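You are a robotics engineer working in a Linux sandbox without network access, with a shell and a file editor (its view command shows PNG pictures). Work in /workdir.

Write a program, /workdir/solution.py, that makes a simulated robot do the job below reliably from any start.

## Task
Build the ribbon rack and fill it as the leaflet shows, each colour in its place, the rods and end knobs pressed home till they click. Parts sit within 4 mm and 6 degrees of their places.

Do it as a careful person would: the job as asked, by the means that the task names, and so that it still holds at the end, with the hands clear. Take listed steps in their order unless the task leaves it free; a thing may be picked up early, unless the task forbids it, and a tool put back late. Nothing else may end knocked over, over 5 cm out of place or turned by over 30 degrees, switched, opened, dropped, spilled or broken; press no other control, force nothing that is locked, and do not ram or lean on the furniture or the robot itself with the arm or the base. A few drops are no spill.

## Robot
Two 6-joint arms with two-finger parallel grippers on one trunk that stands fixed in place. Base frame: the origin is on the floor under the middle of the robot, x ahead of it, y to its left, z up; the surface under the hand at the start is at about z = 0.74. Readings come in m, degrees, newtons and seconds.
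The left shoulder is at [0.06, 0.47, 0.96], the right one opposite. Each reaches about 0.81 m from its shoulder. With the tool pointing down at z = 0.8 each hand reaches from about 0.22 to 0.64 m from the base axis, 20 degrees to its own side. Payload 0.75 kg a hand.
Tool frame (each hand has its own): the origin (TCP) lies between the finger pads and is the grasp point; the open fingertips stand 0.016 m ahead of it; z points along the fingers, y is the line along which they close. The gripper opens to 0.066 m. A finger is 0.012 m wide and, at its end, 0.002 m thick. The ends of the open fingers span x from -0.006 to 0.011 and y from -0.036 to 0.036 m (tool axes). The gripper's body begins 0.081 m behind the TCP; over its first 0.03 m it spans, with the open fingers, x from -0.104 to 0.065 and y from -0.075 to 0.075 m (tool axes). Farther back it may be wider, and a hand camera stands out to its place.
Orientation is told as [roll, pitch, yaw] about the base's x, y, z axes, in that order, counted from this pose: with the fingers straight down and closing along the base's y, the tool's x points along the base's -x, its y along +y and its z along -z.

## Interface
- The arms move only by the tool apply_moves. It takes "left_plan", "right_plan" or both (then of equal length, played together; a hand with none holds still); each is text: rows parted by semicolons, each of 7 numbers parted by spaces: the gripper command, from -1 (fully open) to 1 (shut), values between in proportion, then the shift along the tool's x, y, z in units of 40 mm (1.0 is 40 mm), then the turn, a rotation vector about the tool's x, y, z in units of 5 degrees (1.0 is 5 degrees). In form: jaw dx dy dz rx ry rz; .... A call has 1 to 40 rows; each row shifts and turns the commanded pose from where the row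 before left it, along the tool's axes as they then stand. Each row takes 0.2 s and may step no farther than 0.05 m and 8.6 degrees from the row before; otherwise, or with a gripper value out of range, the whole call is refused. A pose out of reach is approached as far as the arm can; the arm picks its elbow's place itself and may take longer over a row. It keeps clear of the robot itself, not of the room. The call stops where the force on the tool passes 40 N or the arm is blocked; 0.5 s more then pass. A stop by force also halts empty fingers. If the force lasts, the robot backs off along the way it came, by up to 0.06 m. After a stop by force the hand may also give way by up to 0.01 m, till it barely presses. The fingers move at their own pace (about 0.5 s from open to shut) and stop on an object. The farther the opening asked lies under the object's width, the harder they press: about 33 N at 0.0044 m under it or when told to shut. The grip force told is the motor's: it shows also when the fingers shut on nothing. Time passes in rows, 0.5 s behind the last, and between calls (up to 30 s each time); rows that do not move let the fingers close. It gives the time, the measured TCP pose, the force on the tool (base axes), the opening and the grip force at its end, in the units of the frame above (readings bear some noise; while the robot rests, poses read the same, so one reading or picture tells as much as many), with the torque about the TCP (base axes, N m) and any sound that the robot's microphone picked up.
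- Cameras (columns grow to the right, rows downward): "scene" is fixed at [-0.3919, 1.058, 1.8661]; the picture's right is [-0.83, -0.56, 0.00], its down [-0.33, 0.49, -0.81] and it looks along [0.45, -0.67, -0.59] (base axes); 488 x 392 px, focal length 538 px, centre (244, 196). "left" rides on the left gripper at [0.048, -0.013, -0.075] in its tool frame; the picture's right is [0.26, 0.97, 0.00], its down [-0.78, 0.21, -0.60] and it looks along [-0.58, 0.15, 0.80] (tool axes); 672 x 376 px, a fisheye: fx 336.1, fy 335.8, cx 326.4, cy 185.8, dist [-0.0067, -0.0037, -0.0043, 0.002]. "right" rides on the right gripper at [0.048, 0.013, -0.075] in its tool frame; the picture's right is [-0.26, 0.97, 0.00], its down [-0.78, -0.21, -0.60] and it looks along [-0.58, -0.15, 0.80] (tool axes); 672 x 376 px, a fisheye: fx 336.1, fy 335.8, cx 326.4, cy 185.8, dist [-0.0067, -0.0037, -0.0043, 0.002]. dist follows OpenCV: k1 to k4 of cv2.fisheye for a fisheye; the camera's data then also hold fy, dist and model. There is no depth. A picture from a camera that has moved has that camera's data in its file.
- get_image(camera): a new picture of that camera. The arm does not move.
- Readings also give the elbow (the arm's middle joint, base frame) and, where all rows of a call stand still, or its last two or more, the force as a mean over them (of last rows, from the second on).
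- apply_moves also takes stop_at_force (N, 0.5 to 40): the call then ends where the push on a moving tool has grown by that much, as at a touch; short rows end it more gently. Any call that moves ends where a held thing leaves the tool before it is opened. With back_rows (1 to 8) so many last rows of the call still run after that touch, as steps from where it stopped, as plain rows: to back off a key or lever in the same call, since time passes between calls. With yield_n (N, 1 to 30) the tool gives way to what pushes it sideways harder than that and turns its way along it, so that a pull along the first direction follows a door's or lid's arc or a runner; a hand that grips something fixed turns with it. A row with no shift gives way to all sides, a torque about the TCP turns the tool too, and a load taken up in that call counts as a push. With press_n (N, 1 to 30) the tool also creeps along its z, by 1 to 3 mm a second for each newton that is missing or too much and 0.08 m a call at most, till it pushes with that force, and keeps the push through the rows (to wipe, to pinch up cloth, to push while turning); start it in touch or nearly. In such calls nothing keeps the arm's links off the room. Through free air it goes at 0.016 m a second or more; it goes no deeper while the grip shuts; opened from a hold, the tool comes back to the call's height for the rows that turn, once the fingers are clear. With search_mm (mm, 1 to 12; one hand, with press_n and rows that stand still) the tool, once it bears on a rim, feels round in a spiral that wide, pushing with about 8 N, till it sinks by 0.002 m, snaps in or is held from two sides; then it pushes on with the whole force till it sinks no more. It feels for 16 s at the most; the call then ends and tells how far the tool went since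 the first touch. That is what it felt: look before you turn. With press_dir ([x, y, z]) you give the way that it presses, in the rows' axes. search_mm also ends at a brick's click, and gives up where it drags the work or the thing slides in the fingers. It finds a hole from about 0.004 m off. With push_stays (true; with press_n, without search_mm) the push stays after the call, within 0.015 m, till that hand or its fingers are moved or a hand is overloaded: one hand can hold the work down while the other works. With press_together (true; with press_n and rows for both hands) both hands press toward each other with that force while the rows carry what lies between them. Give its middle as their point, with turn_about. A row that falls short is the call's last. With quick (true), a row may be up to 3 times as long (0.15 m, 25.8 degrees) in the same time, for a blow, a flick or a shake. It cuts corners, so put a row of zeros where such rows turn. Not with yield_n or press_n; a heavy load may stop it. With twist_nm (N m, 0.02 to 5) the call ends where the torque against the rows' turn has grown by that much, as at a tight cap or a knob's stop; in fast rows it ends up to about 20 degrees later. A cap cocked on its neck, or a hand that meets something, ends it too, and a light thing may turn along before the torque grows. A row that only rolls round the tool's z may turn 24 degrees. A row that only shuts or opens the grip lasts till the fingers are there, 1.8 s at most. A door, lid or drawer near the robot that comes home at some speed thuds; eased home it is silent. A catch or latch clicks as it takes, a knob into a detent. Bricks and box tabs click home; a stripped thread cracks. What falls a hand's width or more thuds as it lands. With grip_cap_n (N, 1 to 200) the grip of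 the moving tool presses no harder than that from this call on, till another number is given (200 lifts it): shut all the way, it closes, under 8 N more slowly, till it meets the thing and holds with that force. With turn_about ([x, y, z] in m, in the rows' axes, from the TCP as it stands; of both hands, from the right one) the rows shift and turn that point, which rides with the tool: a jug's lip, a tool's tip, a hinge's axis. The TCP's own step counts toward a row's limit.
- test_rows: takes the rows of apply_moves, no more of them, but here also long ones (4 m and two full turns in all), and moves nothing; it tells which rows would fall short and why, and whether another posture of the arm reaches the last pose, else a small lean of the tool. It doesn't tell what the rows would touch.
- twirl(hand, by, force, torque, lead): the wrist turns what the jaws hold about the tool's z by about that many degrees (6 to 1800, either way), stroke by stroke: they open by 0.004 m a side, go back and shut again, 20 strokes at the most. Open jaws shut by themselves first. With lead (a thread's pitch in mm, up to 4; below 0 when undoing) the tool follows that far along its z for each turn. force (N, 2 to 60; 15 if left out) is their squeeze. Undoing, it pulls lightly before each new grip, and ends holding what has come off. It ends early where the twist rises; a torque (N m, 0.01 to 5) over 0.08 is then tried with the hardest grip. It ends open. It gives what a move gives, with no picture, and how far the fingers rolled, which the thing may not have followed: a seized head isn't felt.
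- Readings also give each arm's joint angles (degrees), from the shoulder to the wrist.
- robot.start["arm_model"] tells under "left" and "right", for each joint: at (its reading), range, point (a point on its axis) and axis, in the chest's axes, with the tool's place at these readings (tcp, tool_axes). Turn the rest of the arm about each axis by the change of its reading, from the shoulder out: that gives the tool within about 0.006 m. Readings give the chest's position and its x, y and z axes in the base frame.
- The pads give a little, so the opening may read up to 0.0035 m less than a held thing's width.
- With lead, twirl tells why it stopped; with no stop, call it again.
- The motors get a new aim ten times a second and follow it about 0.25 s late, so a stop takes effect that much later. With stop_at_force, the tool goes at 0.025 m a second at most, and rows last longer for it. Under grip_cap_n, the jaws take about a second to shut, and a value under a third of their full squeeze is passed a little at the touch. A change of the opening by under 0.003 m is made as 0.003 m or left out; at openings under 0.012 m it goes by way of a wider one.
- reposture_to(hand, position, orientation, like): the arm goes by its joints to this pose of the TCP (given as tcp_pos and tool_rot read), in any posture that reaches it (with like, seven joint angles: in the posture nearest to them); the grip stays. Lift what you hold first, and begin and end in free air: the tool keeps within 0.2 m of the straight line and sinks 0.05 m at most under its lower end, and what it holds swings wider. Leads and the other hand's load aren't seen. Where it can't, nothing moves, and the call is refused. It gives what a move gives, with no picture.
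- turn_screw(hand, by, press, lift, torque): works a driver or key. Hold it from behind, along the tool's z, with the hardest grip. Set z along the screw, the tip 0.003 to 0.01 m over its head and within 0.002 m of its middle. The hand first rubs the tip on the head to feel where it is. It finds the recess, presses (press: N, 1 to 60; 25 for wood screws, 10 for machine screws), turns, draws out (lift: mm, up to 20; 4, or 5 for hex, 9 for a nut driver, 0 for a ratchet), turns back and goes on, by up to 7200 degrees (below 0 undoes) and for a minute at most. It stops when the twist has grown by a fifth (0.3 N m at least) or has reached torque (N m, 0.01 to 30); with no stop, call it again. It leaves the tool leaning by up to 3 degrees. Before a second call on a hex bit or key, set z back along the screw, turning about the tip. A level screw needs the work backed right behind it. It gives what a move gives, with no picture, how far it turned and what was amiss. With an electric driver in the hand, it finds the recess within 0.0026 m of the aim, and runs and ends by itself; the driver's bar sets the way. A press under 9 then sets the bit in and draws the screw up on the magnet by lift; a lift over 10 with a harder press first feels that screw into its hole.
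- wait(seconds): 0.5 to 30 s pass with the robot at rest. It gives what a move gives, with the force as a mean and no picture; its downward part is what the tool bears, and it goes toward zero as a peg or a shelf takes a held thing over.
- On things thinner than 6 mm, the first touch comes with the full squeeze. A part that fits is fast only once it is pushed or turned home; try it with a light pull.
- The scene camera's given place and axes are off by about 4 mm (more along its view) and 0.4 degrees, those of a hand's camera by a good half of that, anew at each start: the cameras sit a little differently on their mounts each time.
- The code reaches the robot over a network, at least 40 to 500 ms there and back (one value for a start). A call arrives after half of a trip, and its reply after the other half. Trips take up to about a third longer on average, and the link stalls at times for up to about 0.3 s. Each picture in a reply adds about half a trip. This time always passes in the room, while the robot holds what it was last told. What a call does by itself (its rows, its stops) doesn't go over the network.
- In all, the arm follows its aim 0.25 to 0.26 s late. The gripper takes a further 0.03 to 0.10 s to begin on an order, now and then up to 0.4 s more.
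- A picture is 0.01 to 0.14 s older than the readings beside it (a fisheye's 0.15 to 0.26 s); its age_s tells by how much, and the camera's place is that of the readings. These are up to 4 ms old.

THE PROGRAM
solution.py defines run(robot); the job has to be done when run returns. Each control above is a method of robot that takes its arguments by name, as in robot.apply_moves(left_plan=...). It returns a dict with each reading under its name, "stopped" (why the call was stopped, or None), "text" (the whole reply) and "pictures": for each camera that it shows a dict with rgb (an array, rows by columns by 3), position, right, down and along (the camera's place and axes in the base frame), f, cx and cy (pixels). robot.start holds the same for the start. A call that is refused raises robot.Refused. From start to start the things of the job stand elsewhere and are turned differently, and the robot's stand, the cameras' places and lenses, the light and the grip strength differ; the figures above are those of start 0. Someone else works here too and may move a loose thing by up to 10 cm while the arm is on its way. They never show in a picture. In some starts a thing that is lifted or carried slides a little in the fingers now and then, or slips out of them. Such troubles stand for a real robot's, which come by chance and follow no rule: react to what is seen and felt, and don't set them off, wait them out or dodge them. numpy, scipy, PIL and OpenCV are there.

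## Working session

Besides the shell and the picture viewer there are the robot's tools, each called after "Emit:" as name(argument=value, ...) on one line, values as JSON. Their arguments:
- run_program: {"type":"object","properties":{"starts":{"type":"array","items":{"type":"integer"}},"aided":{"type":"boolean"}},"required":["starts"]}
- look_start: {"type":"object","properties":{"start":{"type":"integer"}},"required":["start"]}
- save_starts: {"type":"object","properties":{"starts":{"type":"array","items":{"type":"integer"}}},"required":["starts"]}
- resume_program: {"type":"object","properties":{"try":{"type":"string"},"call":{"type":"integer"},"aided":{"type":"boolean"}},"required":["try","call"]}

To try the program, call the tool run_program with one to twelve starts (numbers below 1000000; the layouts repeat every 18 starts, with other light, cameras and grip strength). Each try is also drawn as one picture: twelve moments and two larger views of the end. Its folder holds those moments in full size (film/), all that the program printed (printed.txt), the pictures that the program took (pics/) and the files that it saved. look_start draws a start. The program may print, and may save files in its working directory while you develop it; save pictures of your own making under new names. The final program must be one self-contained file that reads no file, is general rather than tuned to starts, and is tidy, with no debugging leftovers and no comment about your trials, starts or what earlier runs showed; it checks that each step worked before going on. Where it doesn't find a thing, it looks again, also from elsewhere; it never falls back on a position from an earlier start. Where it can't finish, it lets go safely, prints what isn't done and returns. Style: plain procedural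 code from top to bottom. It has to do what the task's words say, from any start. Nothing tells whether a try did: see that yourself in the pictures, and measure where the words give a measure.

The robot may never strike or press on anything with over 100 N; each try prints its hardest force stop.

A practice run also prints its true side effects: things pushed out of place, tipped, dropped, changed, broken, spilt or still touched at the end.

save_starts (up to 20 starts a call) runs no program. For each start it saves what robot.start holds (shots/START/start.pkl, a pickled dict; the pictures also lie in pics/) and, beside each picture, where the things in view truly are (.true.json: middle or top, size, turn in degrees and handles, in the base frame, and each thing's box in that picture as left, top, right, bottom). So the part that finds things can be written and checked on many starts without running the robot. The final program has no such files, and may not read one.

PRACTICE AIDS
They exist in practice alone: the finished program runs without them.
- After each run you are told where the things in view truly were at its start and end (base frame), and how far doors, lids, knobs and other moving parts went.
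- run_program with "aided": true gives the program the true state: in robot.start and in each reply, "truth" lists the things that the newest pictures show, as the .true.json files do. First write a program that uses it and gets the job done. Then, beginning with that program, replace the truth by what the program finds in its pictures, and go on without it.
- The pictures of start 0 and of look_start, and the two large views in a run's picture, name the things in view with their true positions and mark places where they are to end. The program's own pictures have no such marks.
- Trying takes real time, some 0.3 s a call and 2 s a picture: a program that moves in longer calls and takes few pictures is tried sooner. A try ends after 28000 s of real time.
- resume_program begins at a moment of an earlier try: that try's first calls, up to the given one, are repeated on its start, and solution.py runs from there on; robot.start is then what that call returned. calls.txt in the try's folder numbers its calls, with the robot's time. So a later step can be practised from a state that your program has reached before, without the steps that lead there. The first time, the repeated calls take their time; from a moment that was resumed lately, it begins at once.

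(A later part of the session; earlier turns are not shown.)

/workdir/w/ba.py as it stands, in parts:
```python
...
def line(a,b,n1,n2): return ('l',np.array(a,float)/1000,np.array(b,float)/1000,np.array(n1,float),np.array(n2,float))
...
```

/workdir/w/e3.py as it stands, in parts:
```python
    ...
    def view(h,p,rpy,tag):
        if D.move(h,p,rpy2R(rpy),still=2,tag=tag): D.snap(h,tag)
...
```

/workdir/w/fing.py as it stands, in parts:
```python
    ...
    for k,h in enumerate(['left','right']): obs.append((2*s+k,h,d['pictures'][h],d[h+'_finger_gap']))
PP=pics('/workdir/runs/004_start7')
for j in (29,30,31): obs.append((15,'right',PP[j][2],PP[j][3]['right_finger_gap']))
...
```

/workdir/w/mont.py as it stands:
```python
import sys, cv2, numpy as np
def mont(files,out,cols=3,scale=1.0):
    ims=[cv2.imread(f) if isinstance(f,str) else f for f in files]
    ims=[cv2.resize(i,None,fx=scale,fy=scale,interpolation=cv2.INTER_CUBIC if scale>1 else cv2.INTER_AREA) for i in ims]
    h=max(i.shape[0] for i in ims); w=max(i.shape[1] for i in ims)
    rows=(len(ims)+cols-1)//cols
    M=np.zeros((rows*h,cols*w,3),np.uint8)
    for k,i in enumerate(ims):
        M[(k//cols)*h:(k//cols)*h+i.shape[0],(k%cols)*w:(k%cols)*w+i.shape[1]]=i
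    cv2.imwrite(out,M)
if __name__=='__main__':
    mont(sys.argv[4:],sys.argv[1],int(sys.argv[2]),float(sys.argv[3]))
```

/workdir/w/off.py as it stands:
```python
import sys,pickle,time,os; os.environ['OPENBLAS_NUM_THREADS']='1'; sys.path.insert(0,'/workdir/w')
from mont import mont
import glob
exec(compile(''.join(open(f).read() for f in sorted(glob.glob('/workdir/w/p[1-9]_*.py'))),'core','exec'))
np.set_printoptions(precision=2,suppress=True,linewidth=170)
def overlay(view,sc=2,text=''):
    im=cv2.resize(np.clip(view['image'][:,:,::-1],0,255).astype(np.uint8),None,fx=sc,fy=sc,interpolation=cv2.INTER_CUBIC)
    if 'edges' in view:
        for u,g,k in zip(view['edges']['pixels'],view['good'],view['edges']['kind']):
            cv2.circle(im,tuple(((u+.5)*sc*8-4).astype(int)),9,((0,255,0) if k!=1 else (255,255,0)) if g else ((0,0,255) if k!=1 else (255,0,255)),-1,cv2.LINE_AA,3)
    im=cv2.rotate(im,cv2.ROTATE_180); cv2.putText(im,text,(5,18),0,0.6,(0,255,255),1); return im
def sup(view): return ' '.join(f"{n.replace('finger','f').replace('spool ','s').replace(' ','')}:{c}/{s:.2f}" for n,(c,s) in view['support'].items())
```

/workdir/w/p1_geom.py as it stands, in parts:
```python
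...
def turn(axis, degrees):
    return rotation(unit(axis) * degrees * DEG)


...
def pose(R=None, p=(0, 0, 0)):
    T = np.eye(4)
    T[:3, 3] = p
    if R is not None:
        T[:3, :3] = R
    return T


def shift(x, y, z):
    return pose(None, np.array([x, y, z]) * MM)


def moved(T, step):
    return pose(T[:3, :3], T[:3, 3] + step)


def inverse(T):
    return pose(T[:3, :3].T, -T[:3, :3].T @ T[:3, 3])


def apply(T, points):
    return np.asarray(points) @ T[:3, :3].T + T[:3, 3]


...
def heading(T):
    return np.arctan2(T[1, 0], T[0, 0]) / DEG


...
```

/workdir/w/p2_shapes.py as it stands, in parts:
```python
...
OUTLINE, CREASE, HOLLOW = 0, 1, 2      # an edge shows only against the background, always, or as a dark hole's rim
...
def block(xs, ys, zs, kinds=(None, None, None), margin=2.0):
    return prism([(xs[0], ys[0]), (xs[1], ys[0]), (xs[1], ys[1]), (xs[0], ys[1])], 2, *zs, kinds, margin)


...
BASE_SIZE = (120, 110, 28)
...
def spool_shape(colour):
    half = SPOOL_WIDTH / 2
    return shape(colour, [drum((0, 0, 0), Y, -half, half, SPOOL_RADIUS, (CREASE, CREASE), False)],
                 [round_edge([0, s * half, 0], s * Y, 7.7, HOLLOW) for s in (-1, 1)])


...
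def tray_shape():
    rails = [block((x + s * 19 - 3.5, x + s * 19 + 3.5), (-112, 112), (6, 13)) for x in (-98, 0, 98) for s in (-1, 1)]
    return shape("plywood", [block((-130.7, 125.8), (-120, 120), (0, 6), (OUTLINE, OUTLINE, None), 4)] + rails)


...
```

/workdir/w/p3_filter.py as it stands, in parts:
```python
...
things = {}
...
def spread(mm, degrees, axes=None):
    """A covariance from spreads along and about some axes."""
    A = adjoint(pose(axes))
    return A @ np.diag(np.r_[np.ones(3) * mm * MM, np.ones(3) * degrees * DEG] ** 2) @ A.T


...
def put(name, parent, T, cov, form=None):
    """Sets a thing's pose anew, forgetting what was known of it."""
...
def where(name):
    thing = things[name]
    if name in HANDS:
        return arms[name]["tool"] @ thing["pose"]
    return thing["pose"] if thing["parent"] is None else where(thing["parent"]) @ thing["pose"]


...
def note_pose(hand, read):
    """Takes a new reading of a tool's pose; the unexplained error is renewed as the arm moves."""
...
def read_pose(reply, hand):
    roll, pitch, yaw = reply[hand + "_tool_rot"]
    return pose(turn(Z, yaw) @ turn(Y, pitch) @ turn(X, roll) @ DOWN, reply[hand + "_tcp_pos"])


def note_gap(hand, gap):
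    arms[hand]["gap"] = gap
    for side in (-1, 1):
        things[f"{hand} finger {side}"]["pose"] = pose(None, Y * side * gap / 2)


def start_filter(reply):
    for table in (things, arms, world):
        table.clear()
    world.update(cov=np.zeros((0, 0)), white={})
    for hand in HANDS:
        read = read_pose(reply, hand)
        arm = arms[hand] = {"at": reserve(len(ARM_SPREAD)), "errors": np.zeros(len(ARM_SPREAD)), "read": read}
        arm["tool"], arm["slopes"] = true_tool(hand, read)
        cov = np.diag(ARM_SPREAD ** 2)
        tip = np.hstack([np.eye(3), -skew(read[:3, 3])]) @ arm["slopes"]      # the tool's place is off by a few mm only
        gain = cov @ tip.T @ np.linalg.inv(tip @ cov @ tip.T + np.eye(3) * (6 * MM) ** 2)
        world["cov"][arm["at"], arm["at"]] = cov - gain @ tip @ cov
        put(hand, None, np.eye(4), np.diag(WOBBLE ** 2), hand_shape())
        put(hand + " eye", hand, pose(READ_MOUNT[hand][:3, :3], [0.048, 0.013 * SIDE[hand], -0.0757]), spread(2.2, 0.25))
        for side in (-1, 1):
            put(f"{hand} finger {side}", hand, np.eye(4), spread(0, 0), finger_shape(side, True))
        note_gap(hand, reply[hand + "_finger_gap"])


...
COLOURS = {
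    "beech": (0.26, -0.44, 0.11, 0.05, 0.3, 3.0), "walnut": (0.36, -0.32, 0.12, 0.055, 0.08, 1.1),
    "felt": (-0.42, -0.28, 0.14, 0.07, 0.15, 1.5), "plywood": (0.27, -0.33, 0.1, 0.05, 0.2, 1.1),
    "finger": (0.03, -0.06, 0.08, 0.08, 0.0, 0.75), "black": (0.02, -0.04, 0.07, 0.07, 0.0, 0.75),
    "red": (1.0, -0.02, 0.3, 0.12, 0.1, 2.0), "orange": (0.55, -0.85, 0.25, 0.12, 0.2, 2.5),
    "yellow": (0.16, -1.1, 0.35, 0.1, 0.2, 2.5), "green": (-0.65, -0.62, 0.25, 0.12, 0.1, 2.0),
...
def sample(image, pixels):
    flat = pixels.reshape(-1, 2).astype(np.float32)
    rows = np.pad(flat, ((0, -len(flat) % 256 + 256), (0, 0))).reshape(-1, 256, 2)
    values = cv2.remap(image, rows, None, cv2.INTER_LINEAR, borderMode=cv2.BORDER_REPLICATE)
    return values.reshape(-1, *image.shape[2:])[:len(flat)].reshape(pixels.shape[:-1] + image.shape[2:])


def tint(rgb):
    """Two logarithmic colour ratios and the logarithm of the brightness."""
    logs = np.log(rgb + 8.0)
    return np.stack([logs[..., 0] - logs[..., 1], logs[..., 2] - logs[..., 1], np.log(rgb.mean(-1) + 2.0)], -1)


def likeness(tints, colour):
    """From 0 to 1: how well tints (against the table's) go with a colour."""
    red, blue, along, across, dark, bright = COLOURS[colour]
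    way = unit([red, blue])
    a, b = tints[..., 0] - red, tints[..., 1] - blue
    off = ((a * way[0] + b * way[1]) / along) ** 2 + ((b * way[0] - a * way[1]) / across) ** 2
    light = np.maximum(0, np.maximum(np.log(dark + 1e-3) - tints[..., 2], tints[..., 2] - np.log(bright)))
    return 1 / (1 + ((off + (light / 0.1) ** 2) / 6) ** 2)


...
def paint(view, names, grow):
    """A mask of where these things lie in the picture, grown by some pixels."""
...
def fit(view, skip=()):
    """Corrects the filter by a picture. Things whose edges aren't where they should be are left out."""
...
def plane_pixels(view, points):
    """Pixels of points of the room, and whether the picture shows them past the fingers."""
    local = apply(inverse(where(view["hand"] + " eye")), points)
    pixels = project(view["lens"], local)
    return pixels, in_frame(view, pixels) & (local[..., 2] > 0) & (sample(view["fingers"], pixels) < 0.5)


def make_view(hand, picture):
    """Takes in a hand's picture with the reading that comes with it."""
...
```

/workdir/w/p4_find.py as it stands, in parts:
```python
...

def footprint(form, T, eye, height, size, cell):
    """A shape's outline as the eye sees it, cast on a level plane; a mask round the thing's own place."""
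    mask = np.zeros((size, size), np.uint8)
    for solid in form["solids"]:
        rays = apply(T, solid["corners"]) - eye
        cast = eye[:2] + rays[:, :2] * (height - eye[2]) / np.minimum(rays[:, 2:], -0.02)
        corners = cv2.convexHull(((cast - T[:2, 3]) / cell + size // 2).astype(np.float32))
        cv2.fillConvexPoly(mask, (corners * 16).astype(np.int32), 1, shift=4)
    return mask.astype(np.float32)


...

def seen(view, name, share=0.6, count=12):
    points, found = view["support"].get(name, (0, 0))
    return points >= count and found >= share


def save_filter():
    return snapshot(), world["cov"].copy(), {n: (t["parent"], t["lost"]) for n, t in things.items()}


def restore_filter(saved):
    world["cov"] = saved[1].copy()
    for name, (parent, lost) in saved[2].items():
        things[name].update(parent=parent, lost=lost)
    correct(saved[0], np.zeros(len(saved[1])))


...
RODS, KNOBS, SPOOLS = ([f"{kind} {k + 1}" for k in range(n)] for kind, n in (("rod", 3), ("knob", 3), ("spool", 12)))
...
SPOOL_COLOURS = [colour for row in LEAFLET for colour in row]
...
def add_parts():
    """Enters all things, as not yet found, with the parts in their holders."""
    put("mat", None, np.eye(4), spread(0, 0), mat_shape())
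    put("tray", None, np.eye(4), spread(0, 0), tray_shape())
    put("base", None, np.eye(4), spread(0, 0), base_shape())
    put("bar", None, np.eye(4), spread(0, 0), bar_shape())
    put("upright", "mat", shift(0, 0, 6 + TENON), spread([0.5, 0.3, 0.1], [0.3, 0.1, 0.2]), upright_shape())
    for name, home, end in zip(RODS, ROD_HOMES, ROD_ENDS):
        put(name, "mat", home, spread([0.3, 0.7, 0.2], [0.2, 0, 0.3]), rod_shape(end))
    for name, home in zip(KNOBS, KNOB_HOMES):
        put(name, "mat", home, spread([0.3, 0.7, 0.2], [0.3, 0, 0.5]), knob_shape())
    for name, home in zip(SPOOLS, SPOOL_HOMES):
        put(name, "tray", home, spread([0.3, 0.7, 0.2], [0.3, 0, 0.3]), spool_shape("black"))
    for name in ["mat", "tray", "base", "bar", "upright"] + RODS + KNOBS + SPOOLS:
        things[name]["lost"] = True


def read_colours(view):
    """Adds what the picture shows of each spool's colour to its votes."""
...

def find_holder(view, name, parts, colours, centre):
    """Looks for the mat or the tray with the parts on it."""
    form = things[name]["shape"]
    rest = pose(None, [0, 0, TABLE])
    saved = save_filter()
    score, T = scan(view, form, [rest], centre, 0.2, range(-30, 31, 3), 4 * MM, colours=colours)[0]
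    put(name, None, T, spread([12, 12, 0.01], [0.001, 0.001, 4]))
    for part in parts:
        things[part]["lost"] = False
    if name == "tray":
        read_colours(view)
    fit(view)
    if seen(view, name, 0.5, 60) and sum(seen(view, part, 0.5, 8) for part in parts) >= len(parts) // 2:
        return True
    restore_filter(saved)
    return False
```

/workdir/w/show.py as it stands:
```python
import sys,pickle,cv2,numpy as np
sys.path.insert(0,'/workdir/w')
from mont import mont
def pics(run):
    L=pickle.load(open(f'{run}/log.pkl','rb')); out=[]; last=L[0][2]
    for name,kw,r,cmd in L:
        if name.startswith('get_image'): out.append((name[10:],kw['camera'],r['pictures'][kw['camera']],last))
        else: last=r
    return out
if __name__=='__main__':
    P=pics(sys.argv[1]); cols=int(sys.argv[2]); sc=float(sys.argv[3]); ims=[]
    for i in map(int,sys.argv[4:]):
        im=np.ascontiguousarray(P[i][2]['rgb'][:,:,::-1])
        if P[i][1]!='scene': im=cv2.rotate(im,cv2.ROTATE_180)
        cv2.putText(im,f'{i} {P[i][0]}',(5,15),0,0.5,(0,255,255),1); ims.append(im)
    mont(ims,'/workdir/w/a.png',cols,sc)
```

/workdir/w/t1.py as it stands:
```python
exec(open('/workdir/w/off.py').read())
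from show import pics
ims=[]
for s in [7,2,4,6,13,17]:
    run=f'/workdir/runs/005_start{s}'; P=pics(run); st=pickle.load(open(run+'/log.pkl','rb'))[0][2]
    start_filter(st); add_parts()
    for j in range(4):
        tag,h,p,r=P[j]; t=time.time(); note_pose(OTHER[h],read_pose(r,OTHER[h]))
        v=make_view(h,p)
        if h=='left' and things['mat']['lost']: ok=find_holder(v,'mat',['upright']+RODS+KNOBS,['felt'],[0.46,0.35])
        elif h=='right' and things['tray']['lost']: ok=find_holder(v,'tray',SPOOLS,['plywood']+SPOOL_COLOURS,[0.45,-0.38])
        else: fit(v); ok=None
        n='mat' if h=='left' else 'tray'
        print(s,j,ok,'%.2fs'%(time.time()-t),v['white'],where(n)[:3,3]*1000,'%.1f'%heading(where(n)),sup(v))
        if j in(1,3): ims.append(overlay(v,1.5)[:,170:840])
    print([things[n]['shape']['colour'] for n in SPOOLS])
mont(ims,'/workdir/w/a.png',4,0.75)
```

View /workdir/start0/pics/000_scene.png

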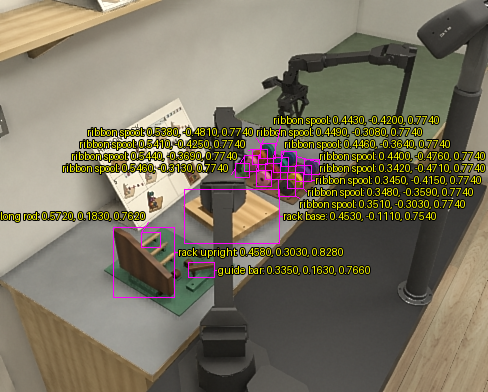

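View /workdir/w/a.png

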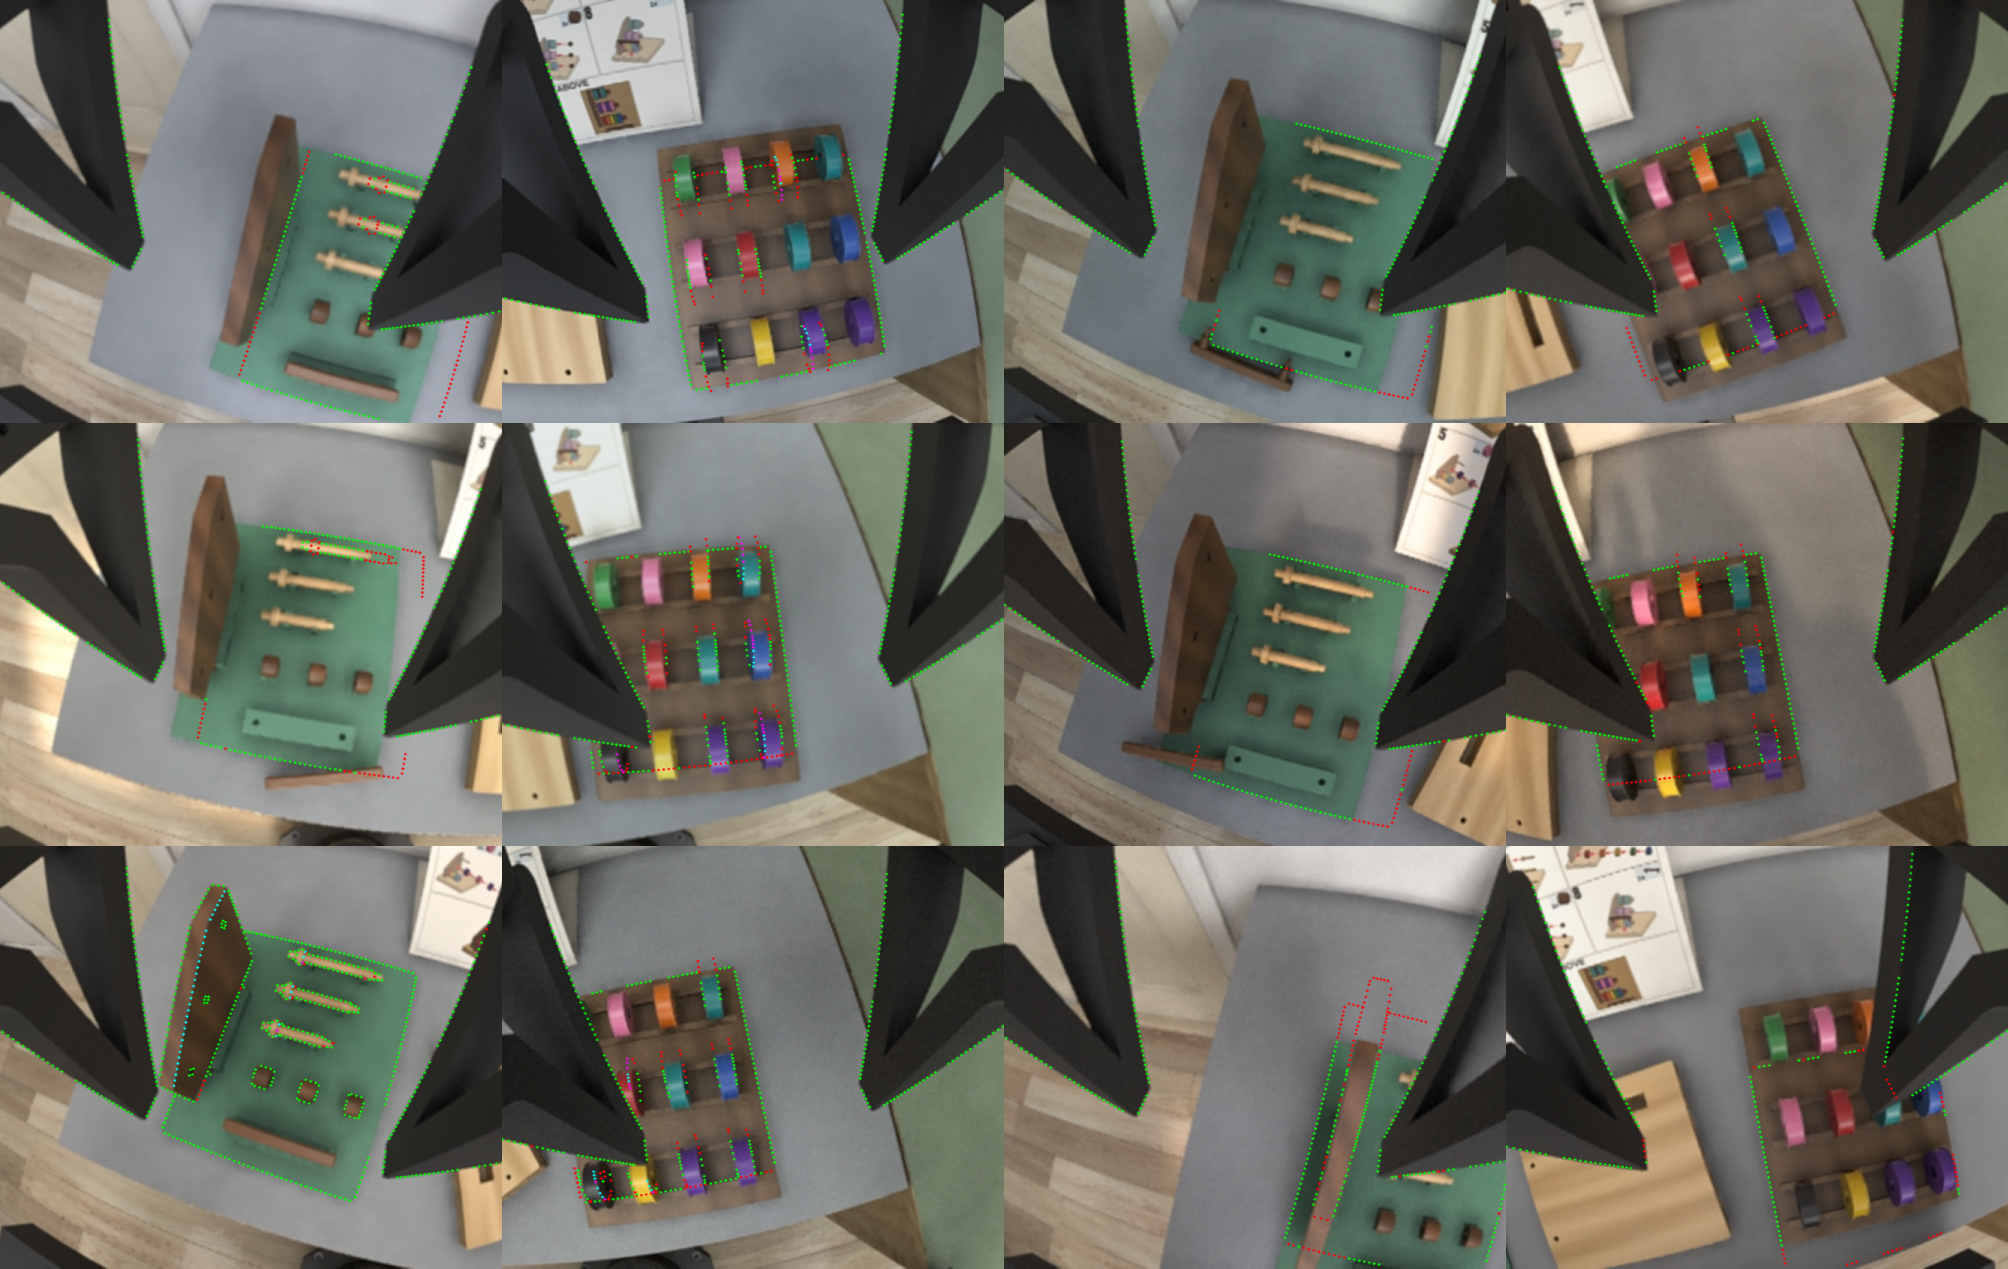

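```bash
cd /workdir/w; python3 - <<'EOF'
import re
s=open('p4_find.py').read()
a=s.index('def footprint'); b=s.index('def seen')
new='''def footprints(group, T, eye, height, size, cell):
    """For each colour of some shapes that lie at T: where the eye sees it, cast on a level plane."""
    labels = np.zeros((size, size), np.uint8)
    colours = sorted({form["colour"] for form, _ in group})
    for form, place in group:
        for solid in form["solids"]:
            rays = apply(T @ place, solid["corners"]) - eye
            cast = eye[:2] + rays[:, :2] * (height - eye[2]) / np.minimum(rays[:, 2:], -0.02)
            corners = cv2.convexHull(((cast - T[:2, 3]) / cell + size // 2).astype(np.float32))
            cv2.fillConvexPoly(labels, (corners * 16).astype(np.int32), colours.index(form["colour"]) + 1, shift=4)
    return {colour: (labels == k + 1).astype(np.float32) for k, colour in enumerate(colours)}


def scan(view, group, rest, centre, reach, yaws, cell, known=()):
    """Slides and turns a group of shapes over the picture, as it lies level in a resting pose. Gives the
    best pose for each turn with its score (1 at the most), the best first. known: things that cover their places."""
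    eye = where(view["hand"] + " eye")[:3, 3]
    radius = max(np.linalg.norm(apply(place, solid["corners"]), axis=1).max()
                 for form, place in group for solid in form["solids"])
    half = int((radius * 1.3 + 0.012) / cell)
    steps = np.arange(-int(reach / cell) - half, int(reach / cell) + half + 1) * cell
    grid = np.stack(np.broadcast_arrays(centre[0] + steps, centre[1] + steps[:, None], rest[2, 3]), -1)
    pixels, shown = plane_pixels(view, grid)
    shown &= sample(paint(view, known, 2), pixels) < 0.5
    tints = tint(sample(view["image"], pixels)) - view["white"]
    evidence = {colour: ((2 * likeness(tints, colour) - 1) * shown).astype(np.float32)
                for colour in {form["colour"] for form, _ in group}}
    band = np.ones((2 * int(np.clip(radius / 12 / cell, 2, 3)) + 1,) * 2)
    results = []
    for yaw in yaws:
        T = pose(turn(Z, yaw), [centre[0], centre[1], 0]) @ rest
        scores = 0
        for colour, inside in footprints(group, T, eye, rest[2, 3], 2 * half + 1, cell).items():
            rim, around = inside - cv2.erode(inside, band), cv2.dilate(inside, band) - inside
            template = sum(share * mask / (mask.sum() + 1) for share, mask in ((0.3, inside), (0.3, rim), (-0.4, around)))
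            scores = scores + cv2.matchTemplate(evidence[colour], template, cv2.TM_CCORR) / len(evidence)
        _, score, _, (column, row) = cv2.minMaxLoc(scores)
        results.append((score, moved(T, [steps[column + half], steps[row + half], 0])))
    return sorted(results, key=lambda result: -result[0])


'''
s=s[:a]+new+s[b:]
a=s.index('def find_holder')
s=s[:a]+'''def find_holder(view, name, parts, centre):
    """Looks for the mat or the tray with the parts on it."""
    group = [(things[name]["shape"], np.eye(4))] + [(things[part]["shape"], things[part]["pose"]) for part in parts[::-1]]
    rest = pose(None, [0, 0, TABLE])
    saved = save_filter()
    T = scan(view, group, rest, centre, 0.2, range(-30, 31, 5), 5 * MM)[0][1]
    score, T = scan(view, group, rest, T[:2, 3], 0.05, heading(T) + np.arange(-6, 7, 2), 3 * MM)[0]
    print('score %.2f'%score,end=' ')
    put(name, None, T, spread([8, 8, 0.01], [0.001, 0.001, 3]))
    for part in parts:
        things[part]["lost"] = False
    fit(view)
    if seen(view, name, 0.5, 60) and sum(seen(view, part, 0.6, 8) for part in parts) >= len(parts) // 2:
        return True
    restore_filter(saved)
    return False
'''
s=s.replace('spool_shape("black")','spool_shape("ribbon")')
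open('p4_find.py','w').write(s)
s=open('p3_filter.py').read()
s=s.replace('''    red, blue, along, across, dark, bright = COLOURS[colour]
''','''    if colour == "ribbon":
        return np.max([likeness(tints, one) for one in set(SPOOL_COLOURS) - {"black"}], axis=0)
    red, blue, along, across, dark, bright = COLOURS[colour]
''')
open('p3_filter.py','w').write(s)
s=open('t1.py').read()
s=s.replace(",['felt'],",",").replace(",['plywood']+SPOOL_COLOURS,",",")
s=s.replace("        n='mat' if","        if h=='right' and not things['tray']['lost']: read_colours(v)\n        n='mat' if")
open('t1.py','w').write(s)
EOF
python3 t1.py 2>&1 | cut -c1-260
```

```text
score 0.40 7 0 True 0.35s [-0.03  0.05  4.92] [444.5  311.08 740.  ] -3.5 leftf-1:77/1.00 leftf1:77/1.00 mat:82/0.99 upright:97/0.86 rod1:33/0.97 rod2:28/0.93 rod3:24/0.92 knob1:14/0.93 knob3:8/1.00
7 1 None 0.10s [-0.03  0.06  5.  ] [444.74 311.84 740.  ] -3.4 leftf-1:77/1.00 leftf1:77/1.00 mat:89/0.98 upright:104/0.86 rod1:36/0.97 rod2:32/0.94 rod3:30/1.00 knob1:15/0.73 knob2:6/0.83 knob3:11/0.91
score 0.46 7 2 True 0.45s [-0.05  0.06  5.02] [ 444.21 -425.85  740.  ] -5.3 rightf-1:77/1.00 rightf1:77/1.00 tray:131/0.69 knob3:10/0.10 s1:17/1.00 s2:20/1.00 s3:17/1.00 s4:17/0.94 s5:16/0.88 s6:18/1.00 s7:16/0.88 s8:16/1.00 s9:16/1.00 s10:16/1.00 s11:16/0.81
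7 3 None 0.31s [-0.05  0.06  4.96] [ 442.51 -426.27  740.  ] -5.2 rightf-1:77/1.00 rightf1:77/1.00 tray:126/0.70 rod3:9/0.56 knob2:5/0.00 knob3:10/0.00 s1:20/1.00 s2:20/1.00 s3:20/1.00 s4:25/0.80 s5:18/0.78 s6:18/1.00 s7:18/1.00 s8:25/0.80 s9:17/0.88 s10:17/1.
['black', 'yellow', 'purple', 'purple', 'pink', 'red', 'teal', 'blue', 'green', 'pink', 'orange', 'teal']
score 0.60 2 0 True 0.32s [-0.06  0.04  4.82] [474.89 361.04 740.  ] -3.6 leftf-1:77/1.00 leftf1:77/1.00 mat:97/0.92 upright:110/0.94 rod1:47/0.94 rod2:42/0.98 rod3:36/0.92 knob1:14/0.86 knob2:15/1.00
2 1 None 0.10s [-0.06  0.03  4.79] [474.41 362.93 740.  ] -2.4 leftf-1:77/1.00 leftf1:77/1.00 mat:102/0.97 upright:114/0.94 rod1:48/0.92 rod2:42/0.95 rod3:36/0.94 knob1:14/1.00 knob2:14/0.93 knob3:7/0.71
score 0.37 2 2 True 0.28s [-0.    0.01  4.72] [ 457.19 -348.23  740.  ] 5.7 rightf-1:77/0.99 rightf1:77/1.00 tray:110/0.64 s1:16/0.88 s2:17/0.88 s3:20/1.00 s4:16/0.94 s6:16/0.81 s7:18/1.00 s8:16/0.69 s10:16/0.62 s11:16/1.00 s12:16/0.75
2 3 None 0.27s [-0.    0.01  4.79] [ 453.53 -346.45  740.  ] 6.1 rightf-1:77/0.99 rightf1:77/1.00 tray:101/0.57 knob3:10/0.20 s1:21/1.00 s2:20/0.80 s3:20/1.00 s4:19/1.00 s6:18/0.94 s7:22/1.00 s8:18/0.83 s9:8/1.00 s10:16/0.81 s11:18/1.00 s12:16/0.75
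['black', 'yellow', 'purple', 'purple', 'pink', 'red', 'teal', 'blue', 'green', 'pink', 'orange', 'teal']
score 0.50 4 0 True 0.32s [-0.01 -0.01  4.99] [505.7  384.06 740.  ] 3.6 leftf-1:77/1.00 leftf1:77/1.00 mat:67/0.99 upright:108/0.96 rod1:44/0.98 rod2:41/0.90 rod3:35/0.77 knob1:16/0.94 knob2:16/0.94 knob3:10/1.00
4 1 None 0.09s [-0.01 -0.    5.07] [508.38 382.39 740.  ] 2.5 leftf-1:77/1.00 leftf1:77/1.00 mat:126/0.94 upright:109/0.95 rod1:47/0.98 rod2:41/0.98 rod3:36/0.92 knob1:15/1.00 knob2:15/0.93 knob3:15/0.93
score 0.33 4 2 True 0.27s [-0.04  0.01  4.98] [ 480.07 -344.32  740.  ] -5.9 rightf-1:77/0.96 rightf1:77/1.00 tray:107/0.67 s1:12/0.83 s2:7/0.86 s3:18/1.00 s4:17/0.88 s6:7/0.86 s7:16/1.00 s8:16/1.00 s9:4/1.00 s10:18/0.89 s11:17/0.94 s12:16/0.94
4 3 None 0.14s [-0.04  0.01  4.92] [ 481.79 -345.64  740.  ] -6.4 rightf-1:77/1.00 rightf1:77/1.00 tray:108/0.58 s1:14/0.86 s2:15/0.87 s3:23/1.00 s4:19/0.95 s6:18/0.72 s7:22/1.00 s8:18/1.00 s9:12/0.67 s10:16/0.69 s11:16/0.94 s12:16/0.88
['black', 'yellow', 'purple', 'purple', 'pink', 'red', 'teal', 'blue', 'green', 'pink', 'orange', 'teal']
score 0.63 6 0 True 0.34s [-0.    0.03  4.72] [457.82 386.36 740.  ] -1.9 leftf-1:77/1.00 leftf1:77/1.00 mat:108/0.97 upright:104/0.95 rod1:47/0.81 rod2:42/0.90 rod3:36/0.81 knob1:14/1.00 knob2:14/1.00 knob3:10/1.00
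6 1 None 0.10s [-0.    0.03  4.64] [456.4  388.14 740.  ] -0.7 leftf-1:77/0.99 leftf1:77/1.00 mat:122/0.98 upright:108/0.99 rod1:48/0.85 rod2:42/0.83 rod3:36/0.97 knob1:15/0.93 knob2:14/0.79 knob3:15/0.93
score 0.31 6 2 True 0.26s [ 0.04 -0.03  4.67] [ 463.05 -319.97  740.  ] -3.7 rightf-1:77/1.00 rightf1:77/0.99 tray:108/0.59 s1:21/0.81 s2:12/0.92 s3:17/0.88 s4:20/1.00 s7:16/0.75 s8:18/1.00 s10:16/0.94 s11:17/0.65 s12:14/1.00
6 3 None 0.12s [ 0.03 -0.02  4.7 ] [ 461.14 -319.55  740.  ] -3.5 rightf-1:77/0.99 rightf1:77/0.97 tray:101/0.65 s1:27/0.93 s2:19/0.95 s3:19/0.79 s4:19/1.00 s6:9/0.67 s7:18/0.72 s8:18/0.94 s9:7/0.86 s10:17/1.00 s11:16/0.81 s12:15/1.00
['black', 'yellow', 'purple', 'purple', 'pink', 'red', 'teal', 'blue', 'green', 'pink', 'orange', 'teal']
score 0.59 13 0 True 0.32s [ 0.   -0.    4.97] [525.51 398.63 740.  ] -7.1 leftf-1:77/1.00 leftf1:77/1.00 mat:68/1.00 upright:106/0.96 rod1:45/0.87 rod2:40/0.90 rod3:35/0.91 knob1:15/1.00 knob2:16/1.00 knob3:16/1.00
13 1 None 0.10s [ 0.   -0.    4.98] [525.1  400.78 740.  ] -6.2 leftf-1:77/0.99 leftf1:77/1.00 mat:139/1.00 upright:108/0.94 rod1:47/0.91 rod2:41/0.95 rod3:35/0.94 knob1:14/1.00 knob2:15/1.00 knob3:15/1.00
score 0.28 13 2 True 0.24s [-0.02 -0.    4.81] [ 485.75 -303.05  740.  ] -2.2 rightf-1:77/0.97 rightf1:77/0.99 tray:104/0.58 s1:16/0.81 s2:5/1.00 s3:11/0.91 s4:16/1.00 s7:16/0.94 s8:15/1.00 s10:8/0.88 s11:17/0.71 s12:15/0.93
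13 3 None 0.11s [-0.02 -0.    4.91] [ 486.42 -304.19  740.  ] -2.1 rightf-1:77/1.00 rightf1:77/1.00 tray:109/0.58 s1:23/0.87 s2:15/0.93 s3:19/0.89 s4:20/1.00 s6:7/0.86 s7:18/0.89 s8:22/1.00 s10:17/0.76 s11:16/0.69 s12:16/0.88
['black', 'yellow', 'purple', 'purple', 'pink', 'red', 'teal', 'blue', 'green', 'pink', 'orange', 'teal']
score 0.15 17 0 True 0.27s [0.01 0.01 4.76] [403.43 221.09 740.  ] -1.7 leftf-1:77/1.00 leftf1:77/1.00 mat:78/0.95 upright:79/0.76 knob1:16/0.88 knob2:20/0.80 knob3:20/0.60
17 1 None 0.08s [0.01 0.02 4.84] [402.88 221.23 740.  ] -2.4 leftf-1:77/0.97 leftf1:77/1.00 mat:79/0.94 upright:99/0.79 rod3:8/1.00 knob1:18/0.83 knob2:22/0.82 knob3:21/0.76
score 0.36 17 2 True 0.48s [ 0.01 -0.01  4.76] [ 417.57 -527.21  740.  ] -2.8 rightf-1:77/0.45 rightf1:77/1.00 tray:110/0.55 rod3:23/0.30 knob2:10/0.40 knob3:10/0.40 s1:16/0.81 s2:17/0.71 s3:24/0.92 s4:24/0.79 s5:16/1.00 s6:16/0.81 s7:15/0.73 s9:16/1.00 s10:16
17 3 None 0.27s [ 0.01 -0.01  4.77] [ 413.66 -527.8   740.  ] -3.1 rightf-1:77/1.00 rightf1:77/1.00 tray:90/0.58 upright:8/0.25 rod2:13/0.62 rod3:25/0.48 knob1:10/0.30 knob2:10/0.40 knob3:10/0.40 s1:19/0.89 s2:18/0.89 s3:24/0.75 s4:26/1.00 s5:17/0.71 s6:18/1.0
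['black', 'yellow', 'purple', 'purple', 'pink', 'red', 'teal', 'blue', 'green', 'pink', 'orange', 'teal']
```

```bash
cd /workdir/w; cat > t2.py <<'EOF'
exec(open('/workdir/w/off.py').read())
from show import pics
def rect(v,T,xs,ys,z):
    g=np.stack(np.broadcast_arrays(xs[:,None],ys[None,:],z),-1)*MM
    px,sh=plane_pixels(v,apply(T,g)); return np.clip(sample(v['image'],px),0,255).astype(np.uint8)[:,:,::-1].copy()
ims=[]
for s in [7,4,13]:
    run=f'/workdir/runs/005_start{s}'; P=pics(run); st=pickle.load(open(run+'/log.pkl','rb'))[0][2]
    start_filter(st); add_parts()
    for j in range(4):
        tag,h,p,r=P[j]; note_pose(OTHER[h],read_pose(r,OTHER[h]))
        v=make_view(h,p)
        if h=='left' and things['mat']['lost']: ok=find_holder(v,'mat',['upright']+RODS+KNOBS,[0.46,0.35])
        elif h=='right' and things['tray']['lost']: ok=find_holder(v,'tray',SPOOLS,[0.45,-0.38])
        else: fit(v)
        if j==3:
            im=rect(v,where('tray'),np.arange(170,-170,-0.5),np.arange(150,-150,-0.5),6.)
            for x in (-150,-140,-130,130,140,150): cv2.line(im,(0,int((170-x)*2)),(100,int((170-x)*2)),(0,255,255),1);cv2.line(im,(500,int((170-x)*2)),(600,int((170-x)*2)),(0,255,255),1)
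            ims.append(im)
mont(ims,'/workdir/w/a.png',3,1)
EOF
python3 t2.py
```

```text
score 0.40 score 0.46 score 0.50 score 0.33 score 0.59 score 0.28 
```

View /workdir/w/a.png

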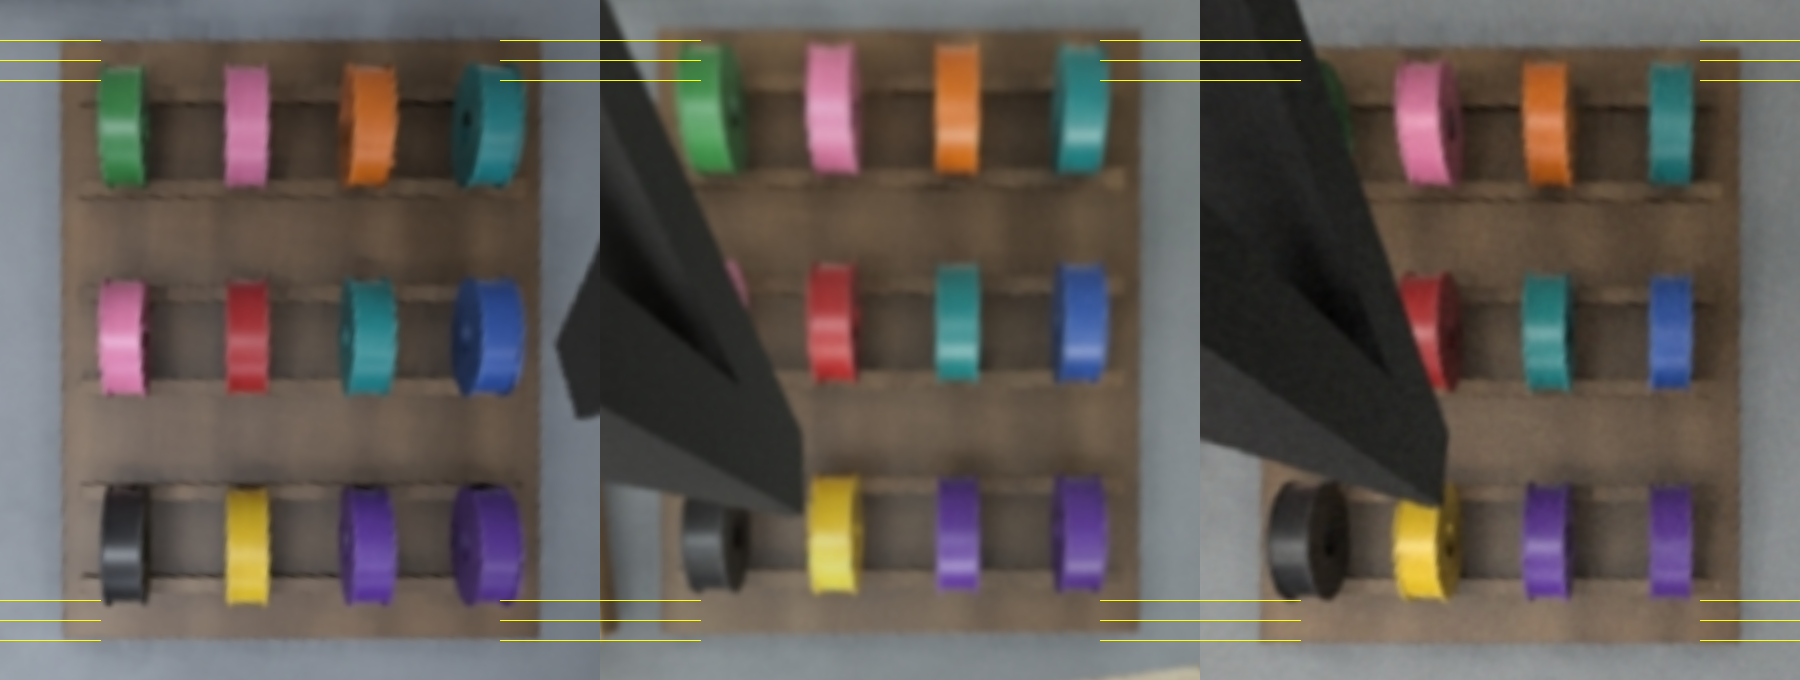

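```bash
cd /workdir/w; python3 - <<'EOF'
s=open('p2_shapes.py').read()
s=s.replace("block((-130.7, 125.8), (-120, 120)","block((-150, 150), (-120, 120)").replace("x + s * 19 - 3.5, x + s * 19 + 3.5","x + s * 23 - 3.5, x + s * 23 + 3.5")
open('p2_shapes.py','w').write(s)
s=open('p4_find.py').read()
s=s.replace("    print('score %.2f'%score,end=' ')\n","")
s+='''

def try_poses(view, name, candidates, cov, parent=None):
    """Fits a thing to the picture from each of some poses in the room, and keeps the fit with the most
    edge points found. Gives the numbers of its points found and missed."""
    saved, best = save_filter(), None
    for T in candidates:
        put(name, parent, T if parent is None else inverse(where(parent)) @ T, cov(T))
        trial = dict(view)
        fit(trial)
        points, share = trial["support"].get(name, (0, 0))
        if best is None or points * (2 * share - 1) > best[0]:
            best = points * (2 * share - 1), trial, save_filter()
        restore_filter(saved)
    restore_filter(best[2])
    view.update(best[1])
    return saved


def level(mm, degrees, up=0.1, tilt=0.05):
    """The covariance of a thing that lies on something level, as a function of its pose."""
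    return lambda T: spread([mm, mm, up], [tilt, tilt, degrees], T[:3, :3].T)


def find_base(view, centre, reach=0.2):
    group = [(things["base"]["shape"], np.eye(4))]
    rest = pose(None, [0, 0, TABLE + BASE_SIZE[2] * MM])
    T = scan(view, group, rest, centre, reach, range(0, 180, 6), 5 * MM)[0][1]
    saved = try_poses(view, "base", [T @ pose(turn(Z, yaw)) for yaw in (0, 90, 180, 270)], level(8, 3))
    if seen(view, "base", 0.75, 60):
        slot = (view["edges"]["thing"] == view["names"].index("base")) & (view["edges"]["kind"] == HOLLOW)
        if (slot & view["good"]).sum() >= 20:
            return True
    restore_filter(saved)
    return False
'''
open('p4_find.py','w').write(s)
EOF
cat > t3.py <<'EOF'
exec(open('/workdir/w/off.py').read())
from show import pics
run='/workdir/runs/004_start7'; P=pics(run); st=pickle.load(open(run+'/log.pkl','rb'))[0][2]
start_filter(st); add_parts(); V=[]
for j,(tag,h,p,r) in enumerate(P):
    if h=='scene': V.append(None); continue
    t=time.time(); note_pose(OTHER[h],read_pose(r,OTHER[h])); note_gap(h,r[h+'_finger_gap'])
    v=make_view(h,p); ok=[]
    if h=='left' and things['mat']['lost']:
        ok.append(find_holder(v,'mat',['upright']+RODS+KNOBS,[0.46,0.35]))
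        if ok[-1]: put('bar','mat',shift(-112.7,-121,40),spread([.3,.3,.3],.3))
    elif h=='right' and things['tray']['lost']: ok.append(find_holder(v,'tray',SPOOLS,[0.45,-0.38]))
    elif things['base']['lost']: ok.append(find_base(v,[0.45,-0.08]))
    if not any(ok): fit(v)
    if h=='right' and not things['tray']['lost']: read_colours(v)
    print(j,tag,h[0],ok,'%.2fs'%(time.time()-t),sup(v).replace('left','').replace('right','')[:200]); V.append(v)
print(where('base')[:3,3],heading(where('base')))
mont([overlay(V[int(i)],1.5,i) for i in sys.argv[1:]],'/workdir/w/a.png',2,1)
EOF
python3 t3.py 3 5 8 12
```

```text
0 mat high l [False] 0.33s f-1:77/1.00 f1:77/1.00
1 mat high2 l [True] 0.28s f-1:77/1.00 f1:77/1.00 mat:72/1.00 up:130/0.87 rod1:51/0.92 rod2:68/0.99 rod3:61/0.98 knob1:24/0.83 knob2:24/0.71 knob3:24/0.75
2 up1 l [False] 1.22s f-1:77/0.97 f1:77/0.99 mat:54/1.00 bar:70/0.93 up:145/0.90 rod1:29/0.86 rod2:51/0.88 rod3:44/0.91 knob1:20/0.95 knob2:23/0.91 knob3:17/0.82
3 up2 l [False] 1.33s f-1:77/1.00 f1:77/0.90 mat:39/1.00 bar:68/1.00 up:161/0.89 rod1:48/0.94 rod2:53/0.98 rod3:64/0.91 knob1:24/0.79 knob2:34/0.82 knob3:11/0.91
4 up3 l [False] 1.15s f-1:77/1.00 f1:77/0.94 mat:35/1.00 bar:75/0.97 up:177/0.96 rod1:46/0.83 rod2:44/0.91 rod3:67/0.94 knob1:32/0.78 knob2:40/0.75 knob3:18/0.89
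5 up4 l [False] 1.08s f-1:77/1.00 f1:77/0.99 mat:69/0.99 bar:74/0.97 up:197/0.85 rod1:20/0.85 rod2:32/0.94 rod3:52/0.85 knob1:34/0.56 knob2:33/0.58
6 up5 l [False] 1.15s f-1:77/0.96 f1:77/1.00 mat:24/0.96 bar:100/1.00 up:169/0.82 rod1:18/0.94 rod2:21/0.71 rod3:31/0.84 knob1:42/0.71
7 knob l [False] 0.55s f-1:77/1.00 f1:77/0.99 mat:84/0.99 bar:77/0.92 up:96/0.69 rod2:39/0.74 rod3:71/0.90 knob1:42/0.79 knob2:38/0.87 knob3:46/0.83
8 knob l [False] 1.24s f-1:77/1.00 f1:77/1.00 mat:63/0.98 bar:37/0.89 up:56/0.70 rod1:95/0.68 rod2:85/0.75 rod3:65/0.83 knob1:26/0.81 knob2:48/0.79 knob3:37/0.81
9 rods l [False] 1.02s f-1:77/1.00 f1:77/1.00 mat:88/1.00 up:46/0.78 rod1:101/0.90 rod2:131/0.92 rod3:117/0.94 knob1:18/0.78
10 rods l [False] 0.93s f-1:77/1.00 f1:77/1.00 mat:78/1.00 up:41/0.80 rod1:141/0.95 rod2:145/0.96 rod3:42/0.88
11 rods l [False] 1.09s f-1:77/1.00 f1:77/0.99 mat:22/1.00 up:42/0.64 rod1:126/0.84 rod2:157/0.83 rod3:33/0.73
12 bar l [False] 1.10s f-1:77/1.00 f1:77/0.97 mat:125/0.97 bar:139/0.96 up:23/0.78 rod1:17/0.41 rod2:85/0.69 rod3:70/0.81 knob1:36/0.69 knob2:34/0.82 knob3:15/0.53
13 bar l [False] 1.42s f-1:77/1.00 f1:77/1.00 mat:77/0.94 bar:154/0.95 up:77/0.75 rod1:64/0.88 rod2:80/0.84 rod3:65/0.82 knob1:24/0.62 knob2:29/0.86 knob3:13/0.23
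14 bar l [False] 1.03s f-1:77/0.99 f1:77/1.00 mat:72/0.93 bar:78/1.00 up:132/0.96 rod2:12/0.92 rod3:40/0.82 knob1:31/0.71 knob2:38/0.71 knob3:26/0.73
15 knob back l [False] 0.93s f-1:77/1.00 f1:77/0.99 mat:90/1.00 bar:43/0.63 up:61/0.30 rod1:18/0.78 rod2:27/0.78 rod3:49/0.82 knob1:37/0.84 knob2:40/0.88 knob3:42/0.74
16 base l [True] 0.52s f-1:77/1.00 f1:77/1.00 mat:33/0.94 base:238/0.99 up:14/0.50 rod1:63/0.87 rod2:59/0.88 rod3:48/0.88 knob3:7/1.00
17 slot l [] 0.15s f-1:77/1.00 f1:77/1.00 mat:6/0.33 base:285/0.97 rod1:61/0.75 rod2:43/0.84 rod3:19/0.89
18 slot l [] 0.09s f-1:77/0.96 f1:77/0.97 mat:16/1.00 base:176/0.94 up:14/1.00 rod1:21/0.76 knob1:25/0.88 knob2:38/0.71 knob3:42/0.88
19 slot l [] 0.15s f-1:77/1.00 f1:77/0.97 mat:35/0.91 base:198/0.92 bar:32/0.97 up:10/0.30 rod1:20/0.85 knob1:5/0.60 knob2:7/0.57
20 base l [] 0.10s f-1:77/1.00 f1:77/0.97 mat:51/0.73 base:119/1.00 bar:47/0.94 up:73/0.89 rod1:21/0.95 rod2:6/0.50 rod3:38/0.92 knob1:18/0.83 knob2:20/0.95 knob3:18/1.00
21 tray r [True] 0.29s f-1:77/0.99 f1:77/1.00 tray:108/1.00 base:34/0.53 s1:32/1.00 s2:30/0.90 s3:30/1.00 s4:32/1.00 s5:11/0.73 s6:29/0.66 s7:29/0.72 s8:31/1.00 s9:25/1.00 s10:24/0.79 s11:24/0.88 s12:23/1.00
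22 tray r [] 0.28s f-1:77/1.00 f1:77/0.97 tray:69/0.90 base:31/0.16 s1:30/0.93 s2:27/0.96 s3:39/0.97 s4:64/0.66 s6:41/0.93 s7:40/0.97 s8:34/0.91 s9:20/1.00 s10:34/0.97 s11:34/1.00 s12:41/0.90
23 tray r [] 0.34s f-1:77/0.99 f1:77/1.00 tray:129/1.00 base:26/0.19 s1:61/0.93 s2:64/1.00 s3:59/0.95 s4:54/0.91 s5:44/0.93 s6:44/1.00 s7:39/0.92 s9:33/0.91 s10:34/1.00 s11:44/0.86 s12:29/0.83
24 tray r [] 0.16s f-1:77/1.00 f1:77/1.00 tray:158/0.99 s1:92/1.00 s2:39/1.00 s3:27/0.89 s4:26/1.00 s5:19/1.00 s6:21/0.86 s7:33/0.94 s8:28/1.00 s9:15/0.93
25 base r [] 0.21s f-1:77/1.00 f1:77/0.99 mat:15/0.33 tray:51/0.98 base:190/0.04 up:57/0.23 rod1:27/0.00 rod2:21/0.00 rod3:16/0.00 s5:33/0.85 s9:12/1.00
26 base r [] 0.31s f-1:77/1.00 f1:77/1.00 mat:26/0.38 tray:52/0.94 base:185/0.12 rod1:29/0.00 rod2:10/0.00 s5:48/0.96 s6:38/0.84 s9:41/1.00 s10:40/0.95 s11:23/0.78
27 base r [] 0.37s f-1:77/0.97 f1:77/1.00 tray:77/0.99 base:117/0.16 up:5/0.20 rod2:13/0.00 rod3:30/0.00 knob1:9/0.11 knob2:18/0.06 knob3:20/0.05 s1:40/1.00 s2:31/0.94 s3:25/1.00 s4:21/1.00 s5:25/1.00 s6:27/0.89 s7:25/0
28 holes r [] 0.15s f-1:77/0.99 f1:77/0.99 tray:38/1.00 base:203/0.07 s1:42/0.93
29 jaw r [] 0.26s f-1:77/1.00 f1:76/0.99 mat:19/0.63 tray:58/1.00 base:132/0.01 rod1:16/0.00 s5:60/1.00 s6:17/0.71 s9:41/0.98 s10:30/1.00 s11:24/0.92 s12:20/0.85
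30 jaw r [] 0.17s f-1:77/0.99 f1:74/1.00 mat:19/0.58 tray:61/1.00 base:129/0.01 rod1:16/0.00 s5:60/1.00 s6:17/0.82 s9:46/0.98 s10:31/1.00 s11:24/0.92 s12:20/0.80
31 jaw r [] 0.16s f-1:77/1.00 f1:72/0.97 mat:19/0.68 tray:69/1.00 base:130/0.00 rod1:16/0.00 s5:60/1.00 s6:17/0.76 s9:48/1.00 s10:31/1.00 s11:24/0.92 s12:20/0.80
32 jaw r [] 0.16s f-1:32/0.81 f1:69/0.01 mat:19/0.63 tray:70/1.00 base:131/0.00 rod1:16/0.00 s5:60/1.00 s6:17/0.82 s9:49/1.00 s10:31/1.00 s11:24/0.92 s12:20/0.80
[ 0.43 -0.08  0.77] -2.64591006957442
```

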